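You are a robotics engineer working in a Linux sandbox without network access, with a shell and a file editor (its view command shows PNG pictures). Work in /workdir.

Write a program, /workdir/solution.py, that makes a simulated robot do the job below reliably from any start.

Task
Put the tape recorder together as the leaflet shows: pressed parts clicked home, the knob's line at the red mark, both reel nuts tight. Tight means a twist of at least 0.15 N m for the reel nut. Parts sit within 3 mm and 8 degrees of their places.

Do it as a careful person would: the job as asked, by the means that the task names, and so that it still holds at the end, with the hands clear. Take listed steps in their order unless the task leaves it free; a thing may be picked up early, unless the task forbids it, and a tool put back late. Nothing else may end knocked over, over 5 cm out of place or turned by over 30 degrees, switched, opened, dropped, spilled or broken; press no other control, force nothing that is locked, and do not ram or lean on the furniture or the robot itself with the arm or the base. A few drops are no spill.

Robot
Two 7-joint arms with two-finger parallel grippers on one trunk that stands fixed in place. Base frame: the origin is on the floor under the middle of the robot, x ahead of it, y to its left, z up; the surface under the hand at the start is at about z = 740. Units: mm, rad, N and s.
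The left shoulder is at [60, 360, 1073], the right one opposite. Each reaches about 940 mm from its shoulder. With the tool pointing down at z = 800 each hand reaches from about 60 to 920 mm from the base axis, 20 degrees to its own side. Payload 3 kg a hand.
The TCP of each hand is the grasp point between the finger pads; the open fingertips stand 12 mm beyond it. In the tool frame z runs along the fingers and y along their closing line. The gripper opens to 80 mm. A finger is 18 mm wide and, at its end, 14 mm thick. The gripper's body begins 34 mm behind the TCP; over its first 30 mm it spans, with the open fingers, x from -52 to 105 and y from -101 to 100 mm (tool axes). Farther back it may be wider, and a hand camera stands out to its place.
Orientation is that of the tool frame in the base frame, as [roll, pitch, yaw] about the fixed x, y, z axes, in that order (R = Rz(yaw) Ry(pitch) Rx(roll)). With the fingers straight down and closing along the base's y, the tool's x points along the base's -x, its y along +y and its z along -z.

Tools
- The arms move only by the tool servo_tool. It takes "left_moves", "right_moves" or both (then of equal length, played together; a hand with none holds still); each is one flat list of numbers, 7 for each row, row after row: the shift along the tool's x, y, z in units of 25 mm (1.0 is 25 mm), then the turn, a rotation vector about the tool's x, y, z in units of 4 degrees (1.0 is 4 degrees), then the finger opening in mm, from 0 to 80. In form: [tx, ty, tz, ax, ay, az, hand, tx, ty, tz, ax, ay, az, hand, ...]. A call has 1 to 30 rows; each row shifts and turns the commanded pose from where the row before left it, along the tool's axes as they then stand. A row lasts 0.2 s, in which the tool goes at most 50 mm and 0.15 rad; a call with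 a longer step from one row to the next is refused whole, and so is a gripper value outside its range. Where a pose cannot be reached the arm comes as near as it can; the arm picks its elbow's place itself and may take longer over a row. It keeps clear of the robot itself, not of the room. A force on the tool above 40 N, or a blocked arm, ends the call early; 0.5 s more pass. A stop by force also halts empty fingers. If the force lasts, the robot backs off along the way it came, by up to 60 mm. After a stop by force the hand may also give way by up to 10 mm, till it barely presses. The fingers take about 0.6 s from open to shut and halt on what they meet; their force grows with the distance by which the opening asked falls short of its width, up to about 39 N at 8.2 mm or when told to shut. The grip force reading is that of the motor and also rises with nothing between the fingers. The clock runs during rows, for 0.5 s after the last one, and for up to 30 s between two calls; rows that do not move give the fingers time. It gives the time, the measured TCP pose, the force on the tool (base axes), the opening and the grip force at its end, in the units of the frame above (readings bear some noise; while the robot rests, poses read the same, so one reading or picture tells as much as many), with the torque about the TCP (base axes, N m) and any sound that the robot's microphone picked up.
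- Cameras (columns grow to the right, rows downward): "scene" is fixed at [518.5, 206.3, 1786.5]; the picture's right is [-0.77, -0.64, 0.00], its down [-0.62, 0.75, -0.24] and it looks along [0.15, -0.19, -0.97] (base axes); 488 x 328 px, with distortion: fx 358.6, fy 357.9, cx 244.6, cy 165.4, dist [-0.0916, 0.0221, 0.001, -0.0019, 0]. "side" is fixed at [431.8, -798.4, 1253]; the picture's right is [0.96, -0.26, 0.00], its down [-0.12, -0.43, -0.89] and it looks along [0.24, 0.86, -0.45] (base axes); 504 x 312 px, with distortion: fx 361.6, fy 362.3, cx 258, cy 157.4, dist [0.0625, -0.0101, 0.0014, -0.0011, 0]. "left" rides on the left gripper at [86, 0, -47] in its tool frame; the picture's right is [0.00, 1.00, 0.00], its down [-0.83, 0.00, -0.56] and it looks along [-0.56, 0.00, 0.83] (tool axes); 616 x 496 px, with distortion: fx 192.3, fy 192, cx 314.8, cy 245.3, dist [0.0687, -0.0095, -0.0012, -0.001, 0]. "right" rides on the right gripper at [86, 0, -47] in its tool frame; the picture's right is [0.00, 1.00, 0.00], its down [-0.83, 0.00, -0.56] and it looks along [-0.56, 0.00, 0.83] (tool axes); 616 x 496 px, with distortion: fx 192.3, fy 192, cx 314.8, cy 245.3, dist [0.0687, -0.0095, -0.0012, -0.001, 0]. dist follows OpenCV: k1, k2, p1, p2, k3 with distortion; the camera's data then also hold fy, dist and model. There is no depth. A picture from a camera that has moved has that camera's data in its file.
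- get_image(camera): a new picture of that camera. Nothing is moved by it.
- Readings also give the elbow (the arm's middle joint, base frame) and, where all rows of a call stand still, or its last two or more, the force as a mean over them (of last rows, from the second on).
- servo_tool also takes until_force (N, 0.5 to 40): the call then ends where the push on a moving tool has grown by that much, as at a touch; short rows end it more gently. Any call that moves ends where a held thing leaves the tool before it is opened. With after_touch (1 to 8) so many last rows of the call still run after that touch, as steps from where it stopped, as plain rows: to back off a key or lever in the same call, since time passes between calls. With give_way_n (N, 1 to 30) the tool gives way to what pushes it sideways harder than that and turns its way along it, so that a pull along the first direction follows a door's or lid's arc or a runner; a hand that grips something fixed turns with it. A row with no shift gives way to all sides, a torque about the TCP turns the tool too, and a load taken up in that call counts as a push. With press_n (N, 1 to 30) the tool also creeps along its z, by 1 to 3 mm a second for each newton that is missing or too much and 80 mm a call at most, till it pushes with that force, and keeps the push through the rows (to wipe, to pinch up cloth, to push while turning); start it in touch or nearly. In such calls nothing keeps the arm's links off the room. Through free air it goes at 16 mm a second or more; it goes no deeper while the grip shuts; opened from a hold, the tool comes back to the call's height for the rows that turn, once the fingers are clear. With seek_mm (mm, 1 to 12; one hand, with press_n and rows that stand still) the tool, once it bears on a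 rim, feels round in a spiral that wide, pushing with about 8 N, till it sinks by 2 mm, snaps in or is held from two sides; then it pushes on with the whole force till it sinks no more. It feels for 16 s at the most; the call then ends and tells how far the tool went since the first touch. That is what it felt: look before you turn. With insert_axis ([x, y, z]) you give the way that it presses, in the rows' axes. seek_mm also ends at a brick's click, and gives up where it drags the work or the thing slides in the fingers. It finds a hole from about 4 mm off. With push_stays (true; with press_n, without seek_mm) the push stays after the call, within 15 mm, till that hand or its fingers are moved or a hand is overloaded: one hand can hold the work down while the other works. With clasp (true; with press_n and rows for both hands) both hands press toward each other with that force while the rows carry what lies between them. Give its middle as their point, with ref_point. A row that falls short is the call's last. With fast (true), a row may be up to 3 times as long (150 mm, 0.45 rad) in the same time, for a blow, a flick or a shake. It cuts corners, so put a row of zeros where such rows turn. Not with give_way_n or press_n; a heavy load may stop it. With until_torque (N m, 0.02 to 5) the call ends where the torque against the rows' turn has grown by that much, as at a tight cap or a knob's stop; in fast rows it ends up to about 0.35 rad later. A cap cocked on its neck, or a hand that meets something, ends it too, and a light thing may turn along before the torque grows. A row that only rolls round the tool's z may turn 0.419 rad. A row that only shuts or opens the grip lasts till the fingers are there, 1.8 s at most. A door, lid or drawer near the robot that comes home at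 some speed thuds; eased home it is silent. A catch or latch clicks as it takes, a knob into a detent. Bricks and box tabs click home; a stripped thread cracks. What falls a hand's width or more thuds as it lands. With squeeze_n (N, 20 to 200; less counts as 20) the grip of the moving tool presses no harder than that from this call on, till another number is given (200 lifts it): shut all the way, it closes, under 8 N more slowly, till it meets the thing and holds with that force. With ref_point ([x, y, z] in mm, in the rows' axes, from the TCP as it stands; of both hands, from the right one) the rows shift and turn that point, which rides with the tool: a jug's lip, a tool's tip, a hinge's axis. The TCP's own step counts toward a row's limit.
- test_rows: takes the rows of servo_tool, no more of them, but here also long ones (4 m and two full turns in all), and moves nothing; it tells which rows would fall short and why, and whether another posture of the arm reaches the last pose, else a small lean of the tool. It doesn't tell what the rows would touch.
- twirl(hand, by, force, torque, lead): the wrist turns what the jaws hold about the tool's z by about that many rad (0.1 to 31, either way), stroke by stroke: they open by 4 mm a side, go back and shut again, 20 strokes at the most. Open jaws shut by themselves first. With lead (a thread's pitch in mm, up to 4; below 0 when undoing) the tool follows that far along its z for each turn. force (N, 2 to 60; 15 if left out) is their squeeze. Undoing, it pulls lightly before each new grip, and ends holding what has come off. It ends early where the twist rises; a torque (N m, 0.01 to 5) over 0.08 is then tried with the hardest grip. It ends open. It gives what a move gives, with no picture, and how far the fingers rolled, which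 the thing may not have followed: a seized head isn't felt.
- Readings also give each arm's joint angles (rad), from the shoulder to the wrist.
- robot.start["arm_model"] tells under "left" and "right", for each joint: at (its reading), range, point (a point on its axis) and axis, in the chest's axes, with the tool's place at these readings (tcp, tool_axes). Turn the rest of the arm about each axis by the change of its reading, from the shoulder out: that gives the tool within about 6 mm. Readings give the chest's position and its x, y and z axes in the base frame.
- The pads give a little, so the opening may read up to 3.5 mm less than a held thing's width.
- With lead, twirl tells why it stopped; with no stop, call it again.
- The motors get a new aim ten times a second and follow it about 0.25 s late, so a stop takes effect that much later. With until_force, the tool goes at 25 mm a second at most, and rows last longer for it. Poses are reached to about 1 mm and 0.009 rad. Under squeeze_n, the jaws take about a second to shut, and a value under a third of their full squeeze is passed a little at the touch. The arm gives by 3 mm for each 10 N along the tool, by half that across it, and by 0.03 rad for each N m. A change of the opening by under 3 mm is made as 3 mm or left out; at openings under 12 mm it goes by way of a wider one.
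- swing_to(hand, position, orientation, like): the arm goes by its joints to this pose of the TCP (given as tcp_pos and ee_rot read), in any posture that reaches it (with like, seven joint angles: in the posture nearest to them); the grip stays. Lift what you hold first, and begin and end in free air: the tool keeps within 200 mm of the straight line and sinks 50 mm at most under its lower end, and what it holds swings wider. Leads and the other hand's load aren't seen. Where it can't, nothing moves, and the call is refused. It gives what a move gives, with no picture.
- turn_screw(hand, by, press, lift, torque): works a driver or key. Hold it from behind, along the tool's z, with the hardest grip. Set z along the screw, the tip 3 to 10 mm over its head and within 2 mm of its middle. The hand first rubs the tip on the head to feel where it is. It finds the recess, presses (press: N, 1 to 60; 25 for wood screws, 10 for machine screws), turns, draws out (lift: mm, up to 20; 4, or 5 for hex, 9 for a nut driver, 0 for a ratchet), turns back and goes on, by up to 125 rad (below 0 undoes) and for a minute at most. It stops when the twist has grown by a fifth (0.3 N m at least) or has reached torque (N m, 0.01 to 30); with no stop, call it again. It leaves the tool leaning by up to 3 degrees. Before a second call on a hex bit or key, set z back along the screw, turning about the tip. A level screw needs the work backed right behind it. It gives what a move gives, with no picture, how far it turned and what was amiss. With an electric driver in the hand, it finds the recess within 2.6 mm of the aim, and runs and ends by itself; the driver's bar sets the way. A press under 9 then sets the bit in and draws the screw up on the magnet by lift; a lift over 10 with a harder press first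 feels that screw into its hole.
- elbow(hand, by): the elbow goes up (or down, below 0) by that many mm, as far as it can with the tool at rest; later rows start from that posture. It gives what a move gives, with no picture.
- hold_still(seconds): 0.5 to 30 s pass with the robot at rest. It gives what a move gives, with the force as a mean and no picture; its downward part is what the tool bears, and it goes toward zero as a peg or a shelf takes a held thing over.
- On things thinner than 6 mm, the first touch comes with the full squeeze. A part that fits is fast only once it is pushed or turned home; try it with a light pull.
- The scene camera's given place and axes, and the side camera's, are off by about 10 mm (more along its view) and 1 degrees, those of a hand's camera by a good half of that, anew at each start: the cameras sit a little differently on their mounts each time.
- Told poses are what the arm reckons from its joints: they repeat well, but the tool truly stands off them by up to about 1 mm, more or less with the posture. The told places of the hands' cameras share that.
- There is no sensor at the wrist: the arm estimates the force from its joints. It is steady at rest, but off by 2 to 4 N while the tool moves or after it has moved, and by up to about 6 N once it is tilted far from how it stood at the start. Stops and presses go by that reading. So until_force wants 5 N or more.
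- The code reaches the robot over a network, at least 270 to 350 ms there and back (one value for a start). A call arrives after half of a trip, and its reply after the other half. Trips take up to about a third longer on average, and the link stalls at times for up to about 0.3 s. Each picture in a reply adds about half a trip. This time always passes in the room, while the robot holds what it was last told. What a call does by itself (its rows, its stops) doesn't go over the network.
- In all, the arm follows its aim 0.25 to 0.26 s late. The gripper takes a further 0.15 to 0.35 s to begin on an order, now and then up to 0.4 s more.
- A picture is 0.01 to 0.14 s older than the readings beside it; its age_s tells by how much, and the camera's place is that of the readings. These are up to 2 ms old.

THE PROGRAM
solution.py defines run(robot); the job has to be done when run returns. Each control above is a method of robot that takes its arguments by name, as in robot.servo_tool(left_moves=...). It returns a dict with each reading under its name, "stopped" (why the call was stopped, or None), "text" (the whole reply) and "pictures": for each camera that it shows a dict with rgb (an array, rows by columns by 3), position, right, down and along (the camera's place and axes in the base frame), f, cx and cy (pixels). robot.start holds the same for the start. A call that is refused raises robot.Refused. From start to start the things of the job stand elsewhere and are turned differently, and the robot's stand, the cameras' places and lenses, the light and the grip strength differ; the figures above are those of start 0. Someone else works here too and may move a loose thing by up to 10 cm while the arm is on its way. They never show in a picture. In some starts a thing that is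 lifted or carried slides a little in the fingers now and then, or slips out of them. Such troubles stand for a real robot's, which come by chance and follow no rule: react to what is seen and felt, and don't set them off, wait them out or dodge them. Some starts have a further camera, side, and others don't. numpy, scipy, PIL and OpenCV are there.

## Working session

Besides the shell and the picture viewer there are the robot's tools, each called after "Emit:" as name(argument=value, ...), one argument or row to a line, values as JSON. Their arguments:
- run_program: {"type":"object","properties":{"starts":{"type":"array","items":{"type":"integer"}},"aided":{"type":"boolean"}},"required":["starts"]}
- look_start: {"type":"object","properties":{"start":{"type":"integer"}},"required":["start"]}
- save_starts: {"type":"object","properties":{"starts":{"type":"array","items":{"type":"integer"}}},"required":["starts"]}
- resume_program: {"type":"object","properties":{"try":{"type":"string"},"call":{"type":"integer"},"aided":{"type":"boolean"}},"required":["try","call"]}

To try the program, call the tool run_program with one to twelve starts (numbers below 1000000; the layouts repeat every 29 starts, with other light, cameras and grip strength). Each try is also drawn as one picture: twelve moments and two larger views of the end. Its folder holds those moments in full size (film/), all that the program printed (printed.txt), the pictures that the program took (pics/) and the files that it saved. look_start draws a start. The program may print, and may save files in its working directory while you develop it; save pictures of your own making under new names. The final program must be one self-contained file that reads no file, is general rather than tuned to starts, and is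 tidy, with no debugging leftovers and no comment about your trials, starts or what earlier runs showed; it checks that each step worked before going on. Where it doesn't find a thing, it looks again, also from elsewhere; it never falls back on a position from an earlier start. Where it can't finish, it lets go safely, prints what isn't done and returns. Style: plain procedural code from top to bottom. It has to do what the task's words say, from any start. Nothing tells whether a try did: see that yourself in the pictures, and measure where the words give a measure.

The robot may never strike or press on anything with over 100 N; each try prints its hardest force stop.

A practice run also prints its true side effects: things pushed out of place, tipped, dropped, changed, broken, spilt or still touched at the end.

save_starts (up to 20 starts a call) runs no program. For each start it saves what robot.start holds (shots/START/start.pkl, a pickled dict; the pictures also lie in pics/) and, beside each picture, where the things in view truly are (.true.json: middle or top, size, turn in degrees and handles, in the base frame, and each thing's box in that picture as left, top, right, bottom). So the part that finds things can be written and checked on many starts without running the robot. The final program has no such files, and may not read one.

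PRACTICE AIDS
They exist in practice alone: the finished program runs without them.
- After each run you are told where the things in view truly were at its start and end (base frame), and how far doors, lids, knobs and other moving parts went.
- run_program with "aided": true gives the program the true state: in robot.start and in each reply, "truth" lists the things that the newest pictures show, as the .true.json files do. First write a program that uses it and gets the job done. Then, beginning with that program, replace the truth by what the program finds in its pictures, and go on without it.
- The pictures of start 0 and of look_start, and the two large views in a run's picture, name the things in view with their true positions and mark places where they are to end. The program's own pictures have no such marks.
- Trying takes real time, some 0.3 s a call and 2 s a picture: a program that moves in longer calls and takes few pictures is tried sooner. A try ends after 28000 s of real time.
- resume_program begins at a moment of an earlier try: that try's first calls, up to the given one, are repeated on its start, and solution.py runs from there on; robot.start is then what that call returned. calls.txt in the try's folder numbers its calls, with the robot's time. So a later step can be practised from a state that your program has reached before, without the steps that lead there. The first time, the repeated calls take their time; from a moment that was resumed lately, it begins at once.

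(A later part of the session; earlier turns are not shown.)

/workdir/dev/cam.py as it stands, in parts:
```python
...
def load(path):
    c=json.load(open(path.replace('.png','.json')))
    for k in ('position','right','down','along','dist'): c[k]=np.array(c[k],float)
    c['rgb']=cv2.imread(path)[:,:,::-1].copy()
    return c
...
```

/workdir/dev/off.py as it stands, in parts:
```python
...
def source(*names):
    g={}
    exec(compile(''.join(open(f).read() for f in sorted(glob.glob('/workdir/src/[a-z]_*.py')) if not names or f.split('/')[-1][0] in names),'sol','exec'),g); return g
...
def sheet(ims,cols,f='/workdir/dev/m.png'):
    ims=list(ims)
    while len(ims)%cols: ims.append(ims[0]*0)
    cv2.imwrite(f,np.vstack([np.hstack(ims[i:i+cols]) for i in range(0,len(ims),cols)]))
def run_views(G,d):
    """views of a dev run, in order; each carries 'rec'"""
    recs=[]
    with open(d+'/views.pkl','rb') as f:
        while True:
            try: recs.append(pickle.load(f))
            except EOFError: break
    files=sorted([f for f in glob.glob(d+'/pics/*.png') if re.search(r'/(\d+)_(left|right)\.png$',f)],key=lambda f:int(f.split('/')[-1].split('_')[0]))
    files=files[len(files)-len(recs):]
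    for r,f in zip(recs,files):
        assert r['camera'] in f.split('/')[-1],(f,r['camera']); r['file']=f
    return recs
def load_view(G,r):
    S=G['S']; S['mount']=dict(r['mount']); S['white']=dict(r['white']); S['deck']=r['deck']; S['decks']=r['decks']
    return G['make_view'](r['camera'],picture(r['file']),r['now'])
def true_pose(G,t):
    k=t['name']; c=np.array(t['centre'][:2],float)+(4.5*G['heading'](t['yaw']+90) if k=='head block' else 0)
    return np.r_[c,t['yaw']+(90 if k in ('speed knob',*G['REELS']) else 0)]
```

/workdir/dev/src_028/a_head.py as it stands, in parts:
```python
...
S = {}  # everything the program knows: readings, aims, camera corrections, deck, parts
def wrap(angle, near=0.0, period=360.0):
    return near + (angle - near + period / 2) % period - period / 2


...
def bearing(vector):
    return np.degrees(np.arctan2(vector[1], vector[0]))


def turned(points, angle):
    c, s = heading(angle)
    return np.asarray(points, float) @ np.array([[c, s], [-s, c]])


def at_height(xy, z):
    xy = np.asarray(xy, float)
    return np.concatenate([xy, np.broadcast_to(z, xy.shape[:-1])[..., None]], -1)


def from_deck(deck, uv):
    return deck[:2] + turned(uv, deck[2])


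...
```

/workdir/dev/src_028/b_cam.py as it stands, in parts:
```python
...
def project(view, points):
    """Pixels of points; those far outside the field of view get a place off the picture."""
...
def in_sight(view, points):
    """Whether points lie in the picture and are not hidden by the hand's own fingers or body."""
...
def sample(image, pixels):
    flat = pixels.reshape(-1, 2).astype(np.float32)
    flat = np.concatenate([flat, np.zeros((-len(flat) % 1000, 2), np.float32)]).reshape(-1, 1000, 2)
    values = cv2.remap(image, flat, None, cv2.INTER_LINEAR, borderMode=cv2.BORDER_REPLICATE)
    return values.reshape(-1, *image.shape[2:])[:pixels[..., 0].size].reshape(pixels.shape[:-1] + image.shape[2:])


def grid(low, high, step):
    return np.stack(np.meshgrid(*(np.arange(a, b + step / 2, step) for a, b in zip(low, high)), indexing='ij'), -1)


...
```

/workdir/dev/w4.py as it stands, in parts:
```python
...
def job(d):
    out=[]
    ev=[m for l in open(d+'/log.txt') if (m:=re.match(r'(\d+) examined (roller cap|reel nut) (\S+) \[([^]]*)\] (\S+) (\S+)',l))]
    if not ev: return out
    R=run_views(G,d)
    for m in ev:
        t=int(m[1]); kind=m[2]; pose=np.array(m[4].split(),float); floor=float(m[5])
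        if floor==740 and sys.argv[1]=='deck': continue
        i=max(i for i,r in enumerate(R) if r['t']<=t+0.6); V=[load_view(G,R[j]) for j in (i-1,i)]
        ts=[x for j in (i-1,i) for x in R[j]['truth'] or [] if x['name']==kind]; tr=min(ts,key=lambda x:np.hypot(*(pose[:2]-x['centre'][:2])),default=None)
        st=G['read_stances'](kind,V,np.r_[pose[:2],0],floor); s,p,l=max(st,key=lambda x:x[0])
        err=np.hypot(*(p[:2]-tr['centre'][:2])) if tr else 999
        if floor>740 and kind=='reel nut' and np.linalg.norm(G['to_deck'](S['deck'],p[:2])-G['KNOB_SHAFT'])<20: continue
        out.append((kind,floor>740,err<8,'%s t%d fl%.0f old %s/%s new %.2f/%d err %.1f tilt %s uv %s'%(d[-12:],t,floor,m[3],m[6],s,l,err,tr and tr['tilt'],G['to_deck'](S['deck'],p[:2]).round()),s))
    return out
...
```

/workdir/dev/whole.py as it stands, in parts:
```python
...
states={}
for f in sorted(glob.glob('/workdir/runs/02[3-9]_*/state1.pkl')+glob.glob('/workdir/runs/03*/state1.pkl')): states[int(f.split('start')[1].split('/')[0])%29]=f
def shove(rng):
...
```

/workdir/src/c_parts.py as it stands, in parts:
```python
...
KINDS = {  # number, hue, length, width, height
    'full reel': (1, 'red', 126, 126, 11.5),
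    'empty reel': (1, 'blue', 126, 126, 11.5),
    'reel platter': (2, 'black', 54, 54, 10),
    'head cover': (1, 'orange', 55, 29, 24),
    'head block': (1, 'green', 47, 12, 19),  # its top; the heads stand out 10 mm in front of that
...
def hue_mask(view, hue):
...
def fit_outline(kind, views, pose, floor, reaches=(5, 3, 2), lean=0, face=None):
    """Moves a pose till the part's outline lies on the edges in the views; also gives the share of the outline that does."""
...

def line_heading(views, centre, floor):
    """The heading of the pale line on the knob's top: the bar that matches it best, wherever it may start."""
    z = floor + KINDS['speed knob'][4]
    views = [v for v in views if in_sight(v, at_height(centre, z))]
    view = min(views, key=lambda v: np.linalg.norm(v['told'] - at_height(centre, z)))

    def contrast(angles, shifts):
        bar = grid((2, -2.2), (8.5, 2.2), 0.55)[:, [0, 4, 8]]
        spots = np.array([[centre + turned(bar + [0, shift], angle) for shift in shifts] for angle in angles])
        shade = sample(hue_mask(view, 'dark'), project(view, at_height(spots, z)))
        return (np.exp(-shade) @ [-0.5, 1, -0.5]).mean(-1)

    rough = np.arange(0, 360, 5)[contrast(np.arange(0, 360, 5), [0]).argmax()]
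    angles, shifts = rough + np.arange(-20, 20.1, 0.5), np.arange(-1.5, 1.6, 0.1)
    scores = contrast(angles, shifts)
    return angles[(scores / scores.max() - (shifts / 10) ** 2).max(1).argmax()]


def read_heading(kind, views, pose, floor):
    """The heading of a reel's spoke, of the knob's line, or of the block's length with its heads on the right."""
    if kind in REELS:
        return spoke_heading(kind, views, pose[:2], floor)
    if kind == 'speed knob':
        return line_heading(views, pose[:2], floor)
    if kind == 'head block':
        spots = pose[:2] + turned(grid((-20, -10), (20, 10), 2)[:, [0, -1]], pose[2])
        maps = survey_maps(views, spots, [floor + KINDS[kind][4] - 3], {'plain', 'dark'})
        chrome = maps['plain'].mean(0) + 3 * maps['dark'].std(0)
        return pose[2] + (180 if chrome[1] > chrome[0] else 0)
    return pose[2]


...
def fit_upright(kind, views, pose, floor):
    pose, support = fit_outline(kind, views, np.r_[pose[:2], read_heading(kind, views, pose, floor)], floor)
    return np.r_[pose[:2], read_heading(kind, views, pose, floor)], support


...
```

```bash
cd /workdir/dev && cat > k1.py <<'EOF'
"""in-hand and after-release readings of the knob's line"""
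from off import *
import os
cv2.setNumThreads(1)
G=source(*'abcdef'); S=G['S']; G['note']=lambda *a:None
data=[]
for d in sorted(glob.glob('/workdir/runs/02[3-9]_*')):
    if not os.path.exists(d+'/views.pkl'): continue
    R=run_views(G,d)
    for l in open(d+'/log.txt'):
        m=re.match(r'(\d+) (in hand|confirm) speed knob',l)
        if not m: continue
        t=int(m[1]); i=max(i for i,r in enumerate(R) if r['t']<=t+0.6); r=R[i]
        ts=[x for x in r['truth'] or [] if x['name']=='speed knob']
        if not ts or ts[0]['tilt']>8: continue
        data.append((d[-12:],t,m[2],r,ts[0]))
pickle.dump(data,open('knob.pkl','wb')); print(len(data))
ims=[]
for d,t,mode,r,tr in data:
    if mode!='in hand': continue
    v=load_view(G,r); floor=v['tcp'][2]-13.9
    a=G['line_heading']([v],v['tcp'][:2],floor); rel=G['wrap'](tr['yaw']+90-(G['bearing'](v['tool'][:,1])-90))
    print(d,t,'rel %.0f'%rel,'err %.1f'%G['wrap'](a-tr['yaw']-90))
    c=G['project'](v,np.r_[v['tcp'][:2],floor+16]); x0,y0=(c-32).astype(int); z=3
    im=np.clip(v['rgb'][:,:,::-1]/150,0,1.7)**0.7*170; im=cv2.warpAffine(im.astype(np.uint8),np.float32([[z,0,-x0*z],[0,z,-y0*z]]),(64*z,64*z),flags=cv2.INTER_CUBIC)
    cv2.putText(im,'%.0f %.1f'%(rel,G['wrap'](a-tr['yaw']-90)),(2,14),0,.5,(0,255,255)); ims.append(im)
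sheet(ims[:40],8)
EOF
python k1.py
```

```text
263
s/023_start8 598 rel 2 err -1.5
s/024_start0 404 rel -127 err -1.5
s/024_start4 431 rel -1 err 0.5
s/024_start6 427 rel -70 err 3.5
s/024_start7 528 rel 41 err -1.5
/025_start40 577 rel 83 err -2.5
/025_start41 734 rel -128 err -4.0
/025_start42 938 rel -81 err 8.5
/025_start43 480 rel -99 err -0.5
/025_start45 511 rel -100 err 4.0
/025_start47 418 rel 20 err -1.0
/025_start49 442 rel 149 err 0.5
/025_start52 525 rel 30 err -3.0
/025_start55 450 rel -90 err 2.5
/025_start57 442 rel -61 err 7.5
/026_start38 504 rel 171 err -2.5
/026_start42 405 rel -98 err 1.5
/026_start54 680 rel 80 err -9.5
/026_start63 979 rel 33 err -3.0
/026_start66 838 rel 0 err 1.0
/026_start70 514 rel -140 err 8.5
/026_start72 475 rel -99 err 9.5
/026_start76 568 rel 20 err 0.5
/026_start78 683 rel -98 err 6.5
/026_start81 530 rel 140 err 0.0
/026_start84 471 rel -121 err 2.5
027_start107 650 rel 160 err 4.0
/027_start59 397 rel 140 err 1.5
/027_start61 471 rel -41 err 2.5
/027_start65 525 rel -160 err 3.5
/027_start68 602 rel 110 err -4.0
/027_start72 489 rel -100 err 7.5
/027_start76 461 rel 51 err -2.0
/027_start79 425 rel -142 err -0.5
/027_start84 522 rel -19 err -4.0
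/027_start85 336 rel 21 err -3.0
/027_start92 522 rel 32 err -3.5
/027_start95 587 rel -11 err -1.0
029_start146 469 rel -96 err 15.0
029_start148 477 rel -22 err 1.5
029_start150 526 rel 32 err -1.5
029_start152 534 rel 90 err -4.5
029_start153 390 rel -8 err -1.5
029_start157 474 rel -126 err -4.5
029_start161 560 rel -53 err 3.5
029_start165 528 rel -139 err -0.5
029_start168 500 rel 39 err -2.5
029_start170 515 rel -129 err 0.5
029_start171 494 rel -90 err -2.5
029_start173 440 rel -66 err 22.0
```

View /workdir/dev/m.png

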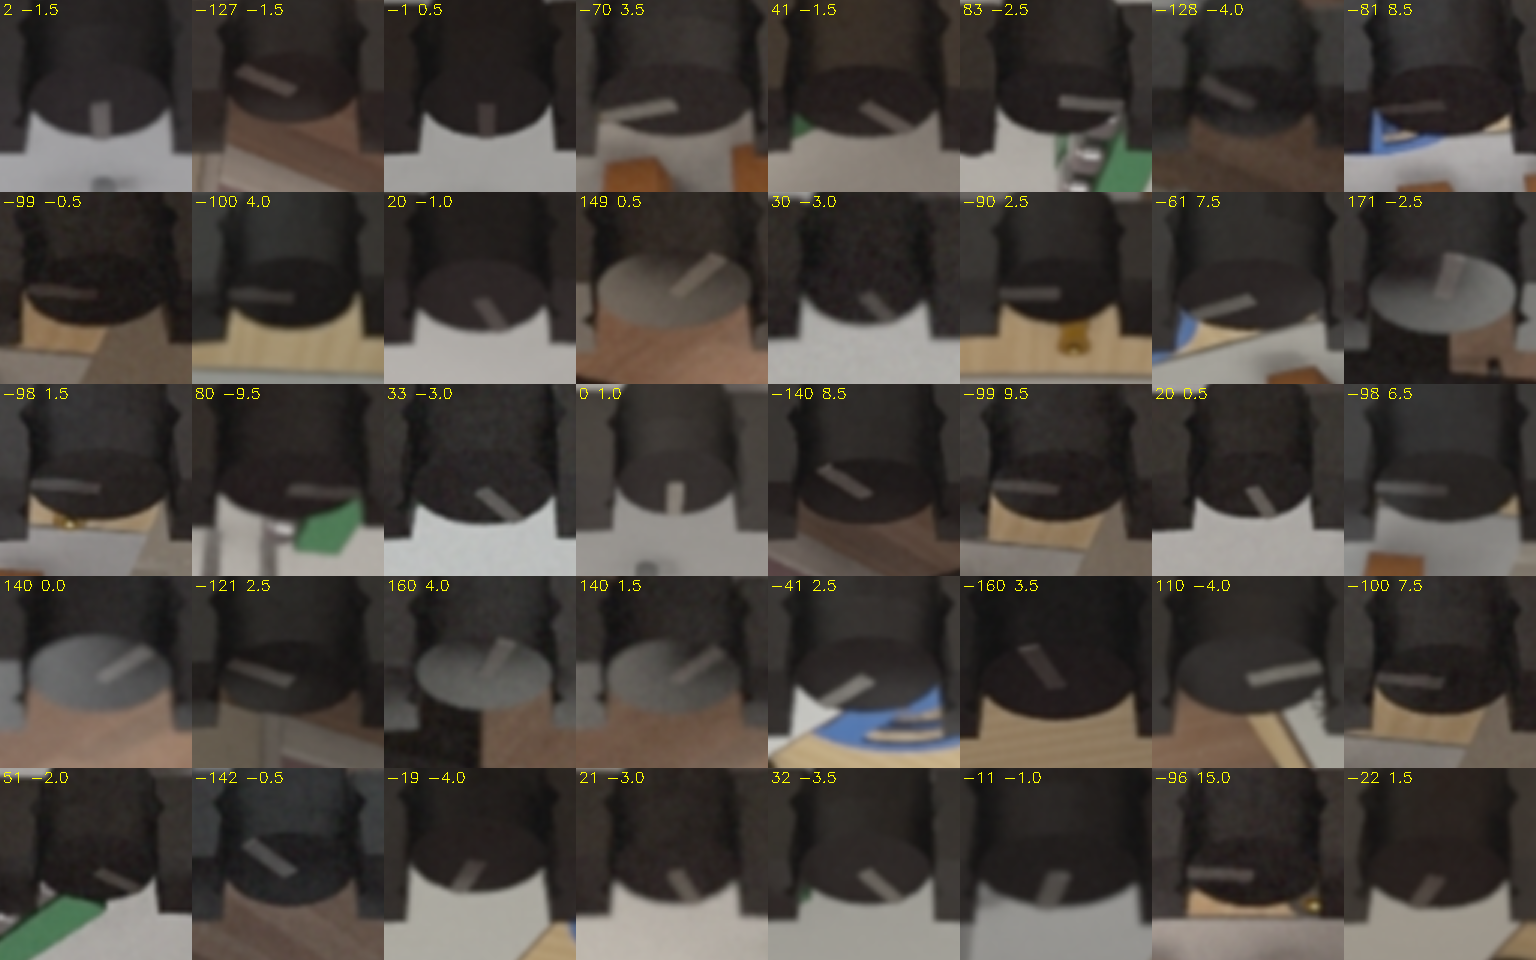

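```bash
cd /workdir/dev && cat > k2.py <<'EOF'
from off import *
import multiprocessing as mp
from scipy.optimize import least_squares
cv2.setNumThreads(1)
G=source(*'abcdef'); S=G['S']; G['note']=lambda *a:None
globals().update({k:v for k,v in G.items() if not k.startswith('__')})
A0,A1,W=[float(x) for x in (sys.argv[1:4] or (0,11,1.4))]; RIM=float(sys.argv[4]) if len(sys.argv)>4 else 9; PR=float(sys.argv[5]) if len(sys.argv)>5 else 0.02
def line_heading2(views, centre, floor):
    z = floor + KINDS['speed knob'][4]
    view = min(views, key=lambda v: np.linalg.norm(v['told'] - at_height(centre, z)))
    shade = np.exp(-hue_mask(view, 'dark'))
    bar = grid((2, -2.2), (8.5, 2.2), 0.55)[:, [0, 4, 8]]
    tries = [np.r_[centre + shift, angle] for shift in grid((-1.5, -1.5), (1.5, 1.5), 0.75).reshape(-1, 2) for angle in range(0, 360, 5)]
    spots = np.array([from_deck(pose, bar) for pose in tries])
    strips = sample(shade, project(view, at_height(spots, z)))
    pose = tries[np.percentile(strips[..., 1] - strips[..., [0, 2]].max(-1), 25, axis=1).argmax()]
    start = np.r_[centre, 0]
    for _ in range(2):
        local = grid((-3, -4), (9, 4), 0.4).reshape(-1, 2); local = local[np.linalg.norm(local, axis=1) < RIM]
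        pixels = project(view, at_height(from_deck(pose, local), z)); seen = sample(shade, pixels)
        def misses(x):
            corners = project(view, at_height(from_deck(x, [(A0, -W), (A1, -W), (A1, W), (A0, W)]), z))
            sides = np.roll(corners, -1, 0) - corners
            depth = np.cross(sides[:, None], pixels - corners[:, None]) / np.linalg.norm(sides, axis=1)[:, None]
            depth *= np.sign(depth.mean())
            shape = np.prod(1 + np.tanh(depth / x[3]), 0)
            basis = np.c_[shape, np.ones(len(local)), local, local ** 2, local.prod(1)]
            r = basis @ np.linalg.lstsq(basis, seen, rcond=None)[0] - seen
            return np.r_[r / seen.std(), (x[:2] - centre) * PR]
        x = least_squares(misses, np.r_[pose, 1.5], x_scale=[1, 1, 5, 1]).x; pose = x[:3]
    return pose[2], np.std(misses(x)), x
def job(e):
    d,t,mode,r,tr=e; v=load_view(G,r); true=tr['yaw']+90
    if mode=='in hand': floor=v['tcp'][2]-13.9; c=v['tcp'][:2]
    else:
        floor=tr['centre'][2]-8; floor=740 if abs(floor-740)<2 else 813.5
        c=fit_outline('speed knob',[v],np.r_[tr['centre'][:2],0],floor,(6,3,2))[0][:2]
    if not in_sight(v,at_height(c,floor+16)): return None
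    a,res,x=line_heading2([v],c,floor); old=line_heading([v],c,floor)
    rel=wrap(true-(bearing(v['tool'][:,1])-90))
    return mode=='in hand',rel,wrap(old-true),wrap(a-true),res,*turned(x[:2]-c,-true),x[3],np.linalg.norm(v['told']-at_height(c,floor+16))
if __name__=='__main__':
    D=pickle.load(open('knob.pkl','rb'))
    with mp.Pool(4) as P: O=P.map(job,D)
    names=[e[:3] for e,o in zip(D,O) if o]; O=np.array([o for o in O if o])
    for h in (1,0):
        for lo,hi in ((0,.5),(.5,.87),(.87,1.1)):
            m=(O[:,0]==h)&(abs(np.sin(np.radians(O[:,1])))>=lo)&(abs(np.sin(np.radians(O[:,1])))<hi)
            print('in hand' if h else 'confirm',lo,m.sum(),'old rms %.1f max %.1f'%(np.sqrt((O[m,2]**2).mean()),abs(O[m,2]).max()),'new rms %.1f max %.1f'%(np.sqrt((O[m,3]**2).mean()),abs(O[m,3]).max()),'res %.2f'%O[m,4].mean(),O[m,5:8].mean(0))
    for i in np.argsort(-abs(O[:,3]))[:6]: print(names[i],O[i])
EOF
nproc; python -W ignore k2.py
```

```text
2
in hand 0 13 old rms 2.3 max 4.0 new rms 2.4 max 7.5 res 0.20 [ 0.4  -0.06  1.6 ]
in hand 0.5 20 old rms 3.0 max 8.5 new rms 1.9 max 3.7 res 0.14 [-0.4  -0.23  1.45]
in hand 0.87 17 old rms 8.4 max 22.0 new rms 2.0 max 4.5 res 0.14 [-0.12  1.13  1.48]
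confirm 0 65 old rms 1.1 max 3.0 new rms 0.8 max 2.1 res 0.07 [0.   0.03 1.53]
confirm 0.5 63 old rms 1.0 max 3.0 new rms 0.9 max 2.7 res 0.08 [-0.35  0.15  1.45]
confirm 0.87 84 old rms 1.6 max 5.0 new rms 1.1 max 3.1 res 0.07 [-0.15  0.38  1.48]
('027_start107', 650, 'in hand') [  1.   159.71   4.     7.51   0.25   1.79  -1.21   3.98  97.15]
('/025_start43', 480, 'in hand') [  1.   -99.22  -0.5   -4.46   0.2    0.14   1.8    1.09  97.15]
('029_start161', 560, 'in hand') [  1.   -52.68   3.5    3.65   0.18  -1.38  -0.29   1.82  97.15]
('029_start152', 534, 'in hand') [ 1.   89.73 -4.5  -3.07  0.11 -0.09 -1.62  1.13 97.15]
('/025_start45', 205, 'confirm') [  0.   -99.11  -2.    -3.06   0.08  -0.14   1.11   1.83 113.59]
('/025_start43', 152, 'confirm') [   0.   -100.9    -2.5    -2.96    0.1    -0.2     1.09    1.53  113.03]
```

```bash
cd /workdir/dev && for a in "0 11 1.2 8.5 0.02" "0 11 1.0 9.5 0.02" "0 10.5 1.2 10 0.02" "0 11 1.2 9 0.3"; do echo $a; python -W ignore k2.py $a | head -7 | cut -c1-110; done
```

```text
0 11 1.2 8.5 0.02
in hand 0 13 old rms 2.3 max 4.0 new rms 2.4 max 7.4 res 0.16 [ 0.56 -0.05  1.87]
in hand 0.5 20 old rms 3.0 max 8.5 new rms 1.7 max 3.3 res 0.13 [-0.38 -0.23  1.78]
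in hand 0.87 17 old rms 8.4 max 22.0 new rms 2.1 max 4.5 res 0.13 [-0.13  1.14  1.74]
confirm 0 65 old rms 1.1 max 3.0 new rms 0.8 max 2.0 res 0.08 [0.01 0.03 1.9 ]
confirm 0.5 63 old rms 1.0 max 3.0 new rms 0.9 max 2.7 res 0.09 [-0.36  0.15  1.76]
confirm 0.87 84 old rms 1.6 max 5.0 new rms 1.2 max 3.2 res 0.07 [-0.16  0.38  1.72]
('027_start107', 650, 'in hand') [  1.   159.71   4.     7.39   0.24   2.46  -1.08   3.59  97.15]
0 11 1.0 9.5 0.02
in hand 0 13 old rms 2.3 max 4.0 new rms 10.2 max 35.9 res 0.27 [0.35 0.6  3.71]
in hand 0.5 20 old rms 3.0 max 8.5 new rms 1.9 max 3.6 res 0.20 [-0.59 -0.23  2.75]
in hand 0.87 17 old rms 8.4 max 22.0 new rms 2.0 max 4.3 res 0.18 [-0.14  1.12  1.95]
confirm 0 65 old rms 1.1 max 3.0 new rms 0.7 max 2.1 res 0.12 [-0.08  0.03  2.27]
confirm 0.5 63 old rms 1.0 max 3.0 new rms 0.8 max 2.6 res 0.11 [-0.42  0.14  2.05]
confirm 0.87 84 old rms 1.6 max 5.0 new rms 1.1 max 2.9 res 0.10 [-0.19  0.38  1.96]
('/027_start84', 522, 'in hand') [  1.   -18.6   -4.   -35.94   0.25   0.97   6.87   6.33  97.16]
0 10.5 1.2 10 0.02
in hand 0 13 old rms 2.3 max 4.0 new rms 19.2 max 59.0 res 0.28 [0.86 0.37 4.6 ]
in hand 0.5 20 old rms 3.0 max 8.5 new rms 1.8 max 3.5 res 0.21 [-0.56 -0.23  2.43]
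in hand 0.87 17 old rms 8.4 max 22.0 new rms 1.9 max 4.2 res 0.22 [-0.16  1.12  1.74]
confirm 0 65 old rms 1.1 max 3.0 new rms 0.7 max 2.2 res 0.11 [-0.05  0.03  1.88]
confirm 0.5 63 old rms 1.0 max 3.0 new rms 0.9 max 2.6 res 0.11 [-0.39  0.15  1.75]
confirm 0.87 84 old rms 1.6 max 5.0 new rms 1.1 max 2.9 res 0.10 [-0.18  0.38  1.72]
('/026_start38', 504, 'in hand') [  1.   171.    -2.5   58.98   0.31   6.08  -3.25   4.81  97.15]
0 11 1.2 9 0.3
in hand 0 13 old rms 2.3 max 4.0 new rms 2.3 max 7.2 res 0.22 [ 0.42 -0.05  1.9 ]
in hand 0.5 20 old rms 3.0 max 8.5 new rms 1.8 max 3.6 res 0.16 [-0.41 -0.23  1.79]
in hand 0.87 17 old rms 8.4 max 22.0 new rms 2.0 max 4.4 res 0.15 [-0.12  1.13  1.74]
confirm 0 65 old rms 1.1 max 3.0 new rms 0.7 max 2.1 res 0.09 [-0.01  0.03  1.89]
confirm 0.5 63 old rms 1.0 max 3.0 new rms 0.9 max 2.7 res 0.09 [-0.37  0.15  1.76]
confirm 0.87 84 old rms 1.6 max 5.0 new rms 1.1 max 3.0 res 0.08 [-0.16  0.38  1.73]
('027_start107', 650, 'in hand') [  1.   159.71   4.     7.19   0.25   1.78  -1.18   4.16  97.15]
```

```bash
cd /workdir && cp -r src dev/src_029 && python - <<'EOF'
import re
p='src/c_parts.py'; s=open(p).read()
a=s.index('def line_heading'); b=s.index('def read_heading')
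s=s[:a]+'''def line_heading(views, centre, floor):
    """The heading of the pale line on the knob's top: a blurred bar is fitted to it on the gloss round it."""
    z = floor + KINDS['speed knob'][4]
    views = [v for v in views if in_sight(v, at_height(centre, z))]
    view = min(views, key=lambda v: np.linalg.norm(v['told'] - at_height(centre, z)))
    shade = np.exp(-hue_mask(view, 'dark'))

    def pixels_of(pose, points):
        return project(view, at_height(from_deck(pose, points), z))

    def misses(x, pixels, gloss):
        corners = pixels_of(x, [(0, -1.2), (11, -1.2), (11, 1.2), (0, 1.2)])
        normals = (np.roll(corners, -1, 0) - corners)[:, ::-1] * [1, -1]
        depths = ((pixels[:, None] - corners) * normals).sum(-1) / np.linalg.norm(normals, axis=1)
        basis, seen = np.c_[np.prod(1 + np.tanh(depths * np.sign(depths.mean()) / x[3]), 1), gloss], sample(shade, pixels)
        left = basis @ np.linalg.lstsq(basis, seen, rcond=None)[0] - seen
        return np.r_[left / seen.std(), (x - start) * [0.3, 0.3, 0.02, 1]]

    strips = grid((2, -2.2), (8.5, 2.2), 0.55)[:, [0, 4, 8]]
    poses = [np.r_[centre + shift, angle] for shift in grid((-1.5, -1.5), (1.5, 1.5), 0.75).reshape(-1, 2) for angle in range(0, 360, 5)]
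    shades = sample(shade, project(view, at_height([from_deck(pose, strips) for pose in poses], z)))
    x = start = np.r_[poses[np.percentile(shades[..., 1] - shades[..., ::2].max(-1), 25, axis=1).argmax()], 1.8]
    local = grid((-3, -4), (9, 4), 0.4).reshape(-1, 2)
    local = local[np.linalg.norm(local, axis=1) < 8.7]
    gloss = np.c_[np.ones(len(local)), local, local ** 2, local.prod(1)]
    for _ in range(2):
        x = least_squares(misses, x, x_scale=[1, 1, 5, 1], args=(pixels_of(x, local), gloss)).x
    return x[2]


'''+s[b:]
open(p,'w').write(s)
EOF
cd dev; cat > k3.py <<'EOF'
from off import *
import multiprocessing as mp, os
cv2.setNumThreads(1)
G=source(*'abcdef'); S=G['S']; G['note']=lambda *a:None
globals().update({k:v for k,v in G.items() if not k.startswith('__')})
def job(e):
    d,t,mode,r,tr=e; v=load_view(G,r); true=tr['yaw']+90
    if mode=='in hand': floor=v['tcp'][2]-13.4; c=v['tcp'][:2]
    else:
        floor=tr['centre'][2]-8; floor=740 if abs(floor-740)<2 else 813.5
        c=fit_outline('speed knob',[v],np.r_[tr['centre'][:2],0],floor,(6,3,2))[0][:2]
    if not in_sight(v,at_height(c,floor+16)): return None
    t0=time.time(); a=line_heading([v],c,floor)
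    return mode=='in hand',wrap(true-(bearing(v['tool'][:,1])-90)),wrap(a-true),time.time()-t0
def survey(d):
    R=run_views(G,d)
    if len(R)<14: return None
    V=[load_view(G,r) for r in R[:12]]; load_view(G,R[13]); tr=[x for r in R[:12] for x in r['truth'] or [] if x['name']=='speed knob']
    if not tr or not S['white']: return None
    tr=tr[-1]; pose,sup=fit_upright('speed knob',V,np.r_[tr['centre'][:2],0],740)
    return round(float(wrap(pose[2]-tr['yaw']-90)),1)
if __name__=='__main__':
    D=pickle.load(open('knob.pkl','rb'))
    with mp.Pool(2) as P: O=P.map(job,D); Q=P.map(survey,[d for d in sorted(glob.glob('/workdir/runs/02[5-9]_*')) if os.path.exists(d+'/views.pkl')])
    names=[e[:3] for e,o in zip(D,O) if o]; O=np.array([o for o in O if o])
    for h in (1,0):
        for lo,hi in ((0,.5),(.5,.87),(.87,1.1)):
            m=(O[:,0]==h)&(abs(np.sin(np.radians(O[:,1])))>=lo)&(abs(np.sin(np.radians(O[:,1])))<hi)
            print('in hand' if h else 'confirm',lo,m.sum(),'rms %.1f max %.1f'%(np.sqrt((O[m,2]**2).mean()),abs(O[m,2]).max()),O[m,3].max())
    for i in np.argsort(-abs(O[:,2]))[:6]: print(names[i],O[i])
    print(Q)
EOF
python k3.py
```

```text
in hand 0 13 rms 2.1 max 6.3 0.15260767936706543
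in hand 0.5 20 rms 1.8 max 3.4 0.10497832298278809
in hand 0.87 17 rms 2.0 max 3.6 0.1366417407989502
confirm 0 65 rms 0.8 max 2.0 0.10645222663879395
confirm 0.5 63 rms 0.9 max 2.7 0.10622000694274902
confirm 0.87 84 rms 1.1 max 3.1 0.11164307594299316
('027_start107', 650, 'in hand') [  1.   159.71   6.31   0.15]
('/026_start78', 683, 'in hand') [  1.   -97.98  -3.58   0.14]
('/025_start43', 480, 'in hand') [  1.   -99.22  -3.48   0.1 ]
('029_start161', 560, 'in hand') [  1.   -52.68   3.39   0.09]
('/025_start45', 205, 'confirm') [  0.   -99.11  -3.11   0.08]
('029_start152', 534, 'in hand') [ 1.   89.73 -3.11  0.08]
[-1.3, 2.8, -1.9, 0.4, -0.3, 0.6, 0.4, 0.1, -0.2, -0.8, 0.5, 0.1, -0.3, 0.2, -0.9, 0.9, -4.3, 1.0, -1.6, -0.1, -0.1, -0.2, -0.5, 0.0, -0.3, -0.5, 0.2, -7.9, 0.6, 0.3, -0.3, -0.9, -0.2, -0.8, 0.1, -7.3, -0.0, 0.1, -0.1, -10.0, -1.8, -0.7, 0.1, 0.5, -0.6, -0.2, 0.0, 0.0]
```

```bash
cd /workdir && for r in 029_start146 029_start152 029_start150 029_start170; do echo == $r; grep -n -B6 -A4 'stopped in row.*\(over\|above\|40 N\|blocked\)' runs/$r/log.txt | grep -v 'deck check' | cut -c1-230 | head -40; done
```

```text
== 029_start146
231-   . 440.6 {'press_n': 8} r p[655.2, 40.0, 826.4] F[-2.0, -0.5, 6.6] w47.6
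232-   . 442.5 {'press_n': 14} r p[655.2, 40.0, 826.3] F[-4.2, -2.5, 12.3] w47.6
233-   . 444.3 {'press_n': 20} r p[655.3, 40.0, 826.2] F[-7.3, -4.6, 19.6] w47.6
234-   . 446.1 {'press_n': 26} r p[655.1, 39.9, 825.2] F[-7.0, -4.5, 25.2] w47.6 heard: snap
235-446 pressed head block 0.2 True
236-   . 447.6  r p[655.1, 39.9, 825.2] F[3.1, 3.5, 2.2] w47.6
237:   . 448.8  r p[654.7, 39.4, 824.6] F[-0.2, 1.8, -1.0] w58.8 stopped in row 1 (right hand): the force on the tool passed its limit at 40 N (the readings are from after the stop); the commanded pose is now the measured one
238-   . 450.2  r p[654.4, 39.8, 860.7] F[1.1, 0.9, -0.2] w58.8
239-450 real 701 cpu 41 calls 149 pics 59
240-450 keep 3
241-450 mount speed knob right [ 654. -223. -144.] yaw -44 100 10
== 029_start152
206-   . 375.3  l p[639.6, 117.3, 929.7] F[0.0, -0.3, -0.7] w79.9 r p[639.8, -223.1, 930.0] F[0.6, 0.4, -1.3] w79.9
207-   . 380.2  l p[688.8, 18.4, 862.4] F[-2.4, 1.4, -1.2] w25.9 r p[689.9, -125.9, 862.5] F[0.3, 0.6, -1.3] w25.7
210-   . 383.3 {'until_force': 10} l p[688.8, 18.3, 828.7] F[0.6, 0.6, 0.1] w25.9 r p[690.2, -125.2, 828.6] F[-0.1, 0.5, -0.5] w25.7
211-   . 386.1  l p[689.2, 18.7, 828.6] F[1.6, 1.9, 0.1] w7.6 r p[690.5, -125.3, 828.6] F[1.3, -0.3, -0.4] w7.6
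212:   . 387.9  l p[685.2, 19.1, 829.0] F[-2.5, 1.8, 0.2] w7.8 r p[687.3, -125.5, 828.9] F[-2.3, -1.0, -0.9] w7.6 stopped in row 5 (right hand): the force on the tool passed its limit at 40 N (the readings are from after the stop)
213-   . 390.3  l p[686.1, 18.8, 829.1] F[-1.4, -0.1, -0.3] w25.7 r p[687.6, -125.3, 829.6] F[-0.4, -0.1, -1.0] w25.7
214-   . 392.5  l p[685.7, 19.2, 929.9] F[-0.4, 1.3, -1.8] w25.7 r p[687.3, -125.7, 930.7] F[-0.1, -0.5, -1.4] w25.7
== 029_start150
== 029_start170
574-983 places roller cap [(np.float64(0.3), array([ 670., -334.,    0.]), 740.0), (np.float64(0.28), array([ 712., -336.,    0.]), 740.0), (np.float64(0.1), array([ 592., -316.,    0.]), 740.0)]
575-   . 989.1  r p[654.9, -286.4, 795.9] F[3.6, -1.2, -0.4] w79.4
576-   . 995.9  r p[718.3, -345.1, 795.1] F[2.1, 0.8, -0.6] w79.4
577-996 stances roller cap [(0.35, 0), (0.15, 180), (0.25, 90), (0.21, 90), (0.15, 90), (0.17, 90), (0.17, 90), (0.24, 90)]
578-996 examined roller cap 0.35 [ 667.75 -338.06    0.  ] 740.0 0 TRUTH err [  18.7 -141.1] 0.0 tilt 0 z 756.0
579-   . 1003.1  r p[697.0, -288.1, 794.8] F[5.0, -0.1, 0.1] w79.4
580:   . 1009.9  r p[760.4, -347.2, 802.0] F[1.8, 0.9, 2.2] w79.4 stopped in row 27 (right hand): the force on the tool passed its limit at 40 N (the readings are from after the stop); the commanded pose is now the measured one
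581-   . 1013.1  r p[760.7, -347.5, 809.7] F[3.2, -0.2, -2.4] w79.4
582-1013 stances roller cap [(0.32, 0), (0.12, 180), (0.25, 90), (0.23, 90), (0.19, 90), (0.05, 90), (0.18, 90), (0.25, 90)]
583-1013 examined roller cap 0.32 [ 709.48 -338.2    -0.  ] 740.0 0 TRUTH err [  60.5 -141.2] 0.0 tilt 0 z 756.0
584-   . 1020.4  r p[575.5, -269.6, 794.8] F[3.8, -0.3, 0.2] w79.4
```

```bash
cd /workdir && sed -n 555,600p runs/029_start170/log.txt | cut -c1-250; grep -n 'passed its limit\|blocked' runs/029_start150/log.txt | cut -c1-250; cd dev; python - <<'EOF'
from off import *
G=source(*'abcdef'); R=run_views(G,'/workdir/runs/029_start170')
ims=[cv2.imread(r['file']) for r in R if 975<r['t']<1014]
print([(r['t'],r['camera']) for r in R if 975<r['t']<1014])
sheet(ims[-6:],3)
EOF
```

```text
948 mount roller cap right [ 596. -133.   10.] yaw 30 50 11
   . 952.6  l p[610.1, 520.6, 949.7] F[0.1, -1.4, 1.5] w24.8
   . 956.6  r p[595.1, -133.3, 781.6] F[2.7, -1.4, 0.1] w24.5
957 confirm roller cap 1.0 [-0.2 -0. ] 0 TRUTH err [-0.1 -1. ] 0.0 tilt 0 z 746.0
   . 958.2  r p[595.0, -133.2, 779.1] F[2.0, -0.5, -1.3] w24.5
   . 960.5 {'until_force': 10} r p[595.5, -133.4, 754.7] F[2.2, -0.3, -0.5] w24.5
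   . 961.5  r p[595.5, -133.4, 754.8] F[2.2, -0.2, -0.4] w24.5
   . 962.5  r p[596.1, -132.7, 754.9] F[2.4, -0.6, -1.0] w24.5
   . 963.6 {'until_force': 10} r p[596.1, -132.7, 753.8] F[2.3, -0.3, -0.9] w24.5
   . 965.0  r p[596.2, -132.8, 753.9] F[3.1, -0.5, -0.7] w12.9
965 took roller cap miss [0.3 0.2 0.2] w 12.9
   . 969.9  r p[648.8, -197.7, 771.6] F[-0.1, -0.3, 0.5] w12.9
   . 971.1  r p[648.9, -197.7, 771.5] F[-0.1, -0.3, 0.8] w24.8
   . 972.3  r p[648.9, -197.6, 791.0] F[2.1, 1.2, 1.2] w24.8
   . 973.8  r p[649.0, -197.4, 791.0] F[2.2, 1.1, 1.3] w0.0
974 INJECTED platter roller cap [ 649.  -197.4  791. ] uv [268. -61.]
974 LOST roller cap [ 649.  -197.4  791. ] 0.0 None
   . 978.4  r p[623.6, -154.2, 930.8] F[3.1, 1.4, -1.2] w79.4
   . 983.4  r p[699.7, -196.7, 930.6] F[4.3, -0.6, -0.8] w79.4
983 places roller cap [(np.float64(0.3), array([ 670., -334.,    0.]), 740.0), (np.float64(0.28), array([ 712., -336.,    0.]), 740.0), (np.float64(0.1), array([ 592., -316.,    0.]), 740.0)]
   . 989.1  r p[654.9, -286.4, 795.9] F[3.6, -1.2, -0.4] w79.4
   . 995.9  r p[718.3, -345.1, 795.1] F[2.1, 0.8, -0.6] w79.4
996 stances roller cap [(0.35, 0), (0.15, 180), (0.25, 90), (0.21, 90), (0.15, 90), (0.17, 90), (0.17, 90), (0.24, 90)]
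996 examined roller cap 0.35 [ 667.75 -338.06    0.  ] 740.0 0 TRUTH err [  18.7 -141.1] 0.0 tilt 0 z 756.0
   . 1003.1  r p[697.0, -288.1, 794.8] F[5.0, -0.1, 0.1] w79.4
   . 1009.9  r p[760.4, -347.2, 802.0] F[1.8, 0.9, 2.2] w79.4 stopped in row 27 (right hand): the force on the tool passed its limit at 40 N (the readings are from after the stop); the commanded pose is now the measured one
   . 1013.1  r p[760.7, -347.5, 809.7] F[3.2, -0.2, -2.4] w79.4
1013 stances roller cap [(0.32, 0), (0.12, 180), (0.25, 90), (0.23, 90), (0.19, 90), (0.05, 90), (0.18, 90), (0.25, 90)]
1013 examined roller cap 0.32 [ 709.48 -338.2    -0.  ] 740.0 0 TRUTH err [  60.5 -141.2] 0.0 tilt 0 z 756.0
   . 1020.4  r p[575.5, -269.6, 794.8] F[3.8, -0.3, 0.2] w79.4
   . 1027.3  r p[641.8, -325.9, 795.0] F[3.4, -0.6, 0.0] w79.4
1027 stances roller cap [(0.29, 0), (0.09, 180), (0.39, 90), (0.06, 90), (0.1, 90), (0.26, 90), (0.08, 90), (0.11, 90)]
1027 examined roller cap 0.39 [ 586.26 -317.95    1.08] 740.0 90 TRUTH err [ -62.7 -121. ] 0.0 tilt 0 z 756.0
   . 1031.7  l p[659.9, 231.2, 989.7] F[-0.5, -0.7, 0.8] w80.1 r p[660.1, -88.5, 990.2] F[4.1, 1.6, -0.4] w79.4
   . 1034.8  l p[680.0, 391.3, 949.6] F[-0.6, 1.2, 1.5] w80.1 r p[679.6, -249.5, 949.8] F[4.0, -0.5, -1.6] w79.4
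   . 1037.9  l p[790.2, 370.8, 950.1] F[-1.5, 0.0, 2.8] w80.1 r p[790.1, -228.9, 950.1] F[2.6, 0.0, -1.0] w79.4
   . 1041.8  l p[770.0, 250.7, 979.3] F[-1.4, -0.5, 2.6] w80.1 r p[770.2, -108.4, 979.5] F[2.8, -0.7, -0.9] w79.4
   . 1045.7  l p[639.7, 331.2, 959.6] F[0.9, 0.4, 2.7] w80.1 r p[640.3, -188.9, 959.7] F[2.3, 1.5, 0.5] w79.4
1046 places roller cap [(np.float64(0.45), array([ 649., -198.,    0.]), 750.0), (np.float64(0.26), array([ 714., -337.,    0.]), 740.0), (np.float64(0.16), array([ 661., -174.,    0.]), 750.0), (np.float64(0.16), array([ 665., -214.,    0.]), 750.0)
   . 1053.9  l p[610.1, 519.9, 949.0] F[-1.2, 0.4, 2.3] w80.1
   . 1056.8  r p[624.2, -154.2, 805.2] F[2.9, -1.2, -1.4] w79.4
   . 1063.4  r p[699.7, -197.6, 804.7] F[3.0, -1.4, 0.0] w79.4
1063 underside roller cap 180 [-0.03  0.03]
1063 stances roller cap [(0.84, 0), (0.64, 180), (0.52, 90), (0.67, 90), (0.65, 90), (0.61, 90), (0.63, 90), (0.66, 90)]
1063 examined roller cap 0.84 [ 649.09 -197.59    0.  ] 750.0 0 TRUTH err [ 0.1 -0.6] 0.0 tilt 0 z 756.0
1063 ORACLE good roller cap truth [649.0, -197.0, 756.0] -107.0 0 750.0 mine True [ 649.09 -197.59    0.  ] 0 750.0
555:   . 1009.1  r p[682.6, -99.0, 813.5] F[0.6, -0.3, 1.9] w23.0 stopped in row 9 (right hand): the force on the tool passed its limit at 52 N (the readings are from after the stop); the commanded pose is now the measured one
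557:   . 1013.2  r p[679.5, -98.0, 814.1] F[-3.5, -1.1, 6.5] w21.7 stopped in row 12 (right hand): the force on the tool passed its limit at 50 N (the readings are from after the stop); the commanded pose is now the measured one
[(978.4, 'right'), (983.4, 'right'), (989.1, 'right'), (995.9, 'right'), (1003.1, 'right'), (1013.1, 'right')]
```

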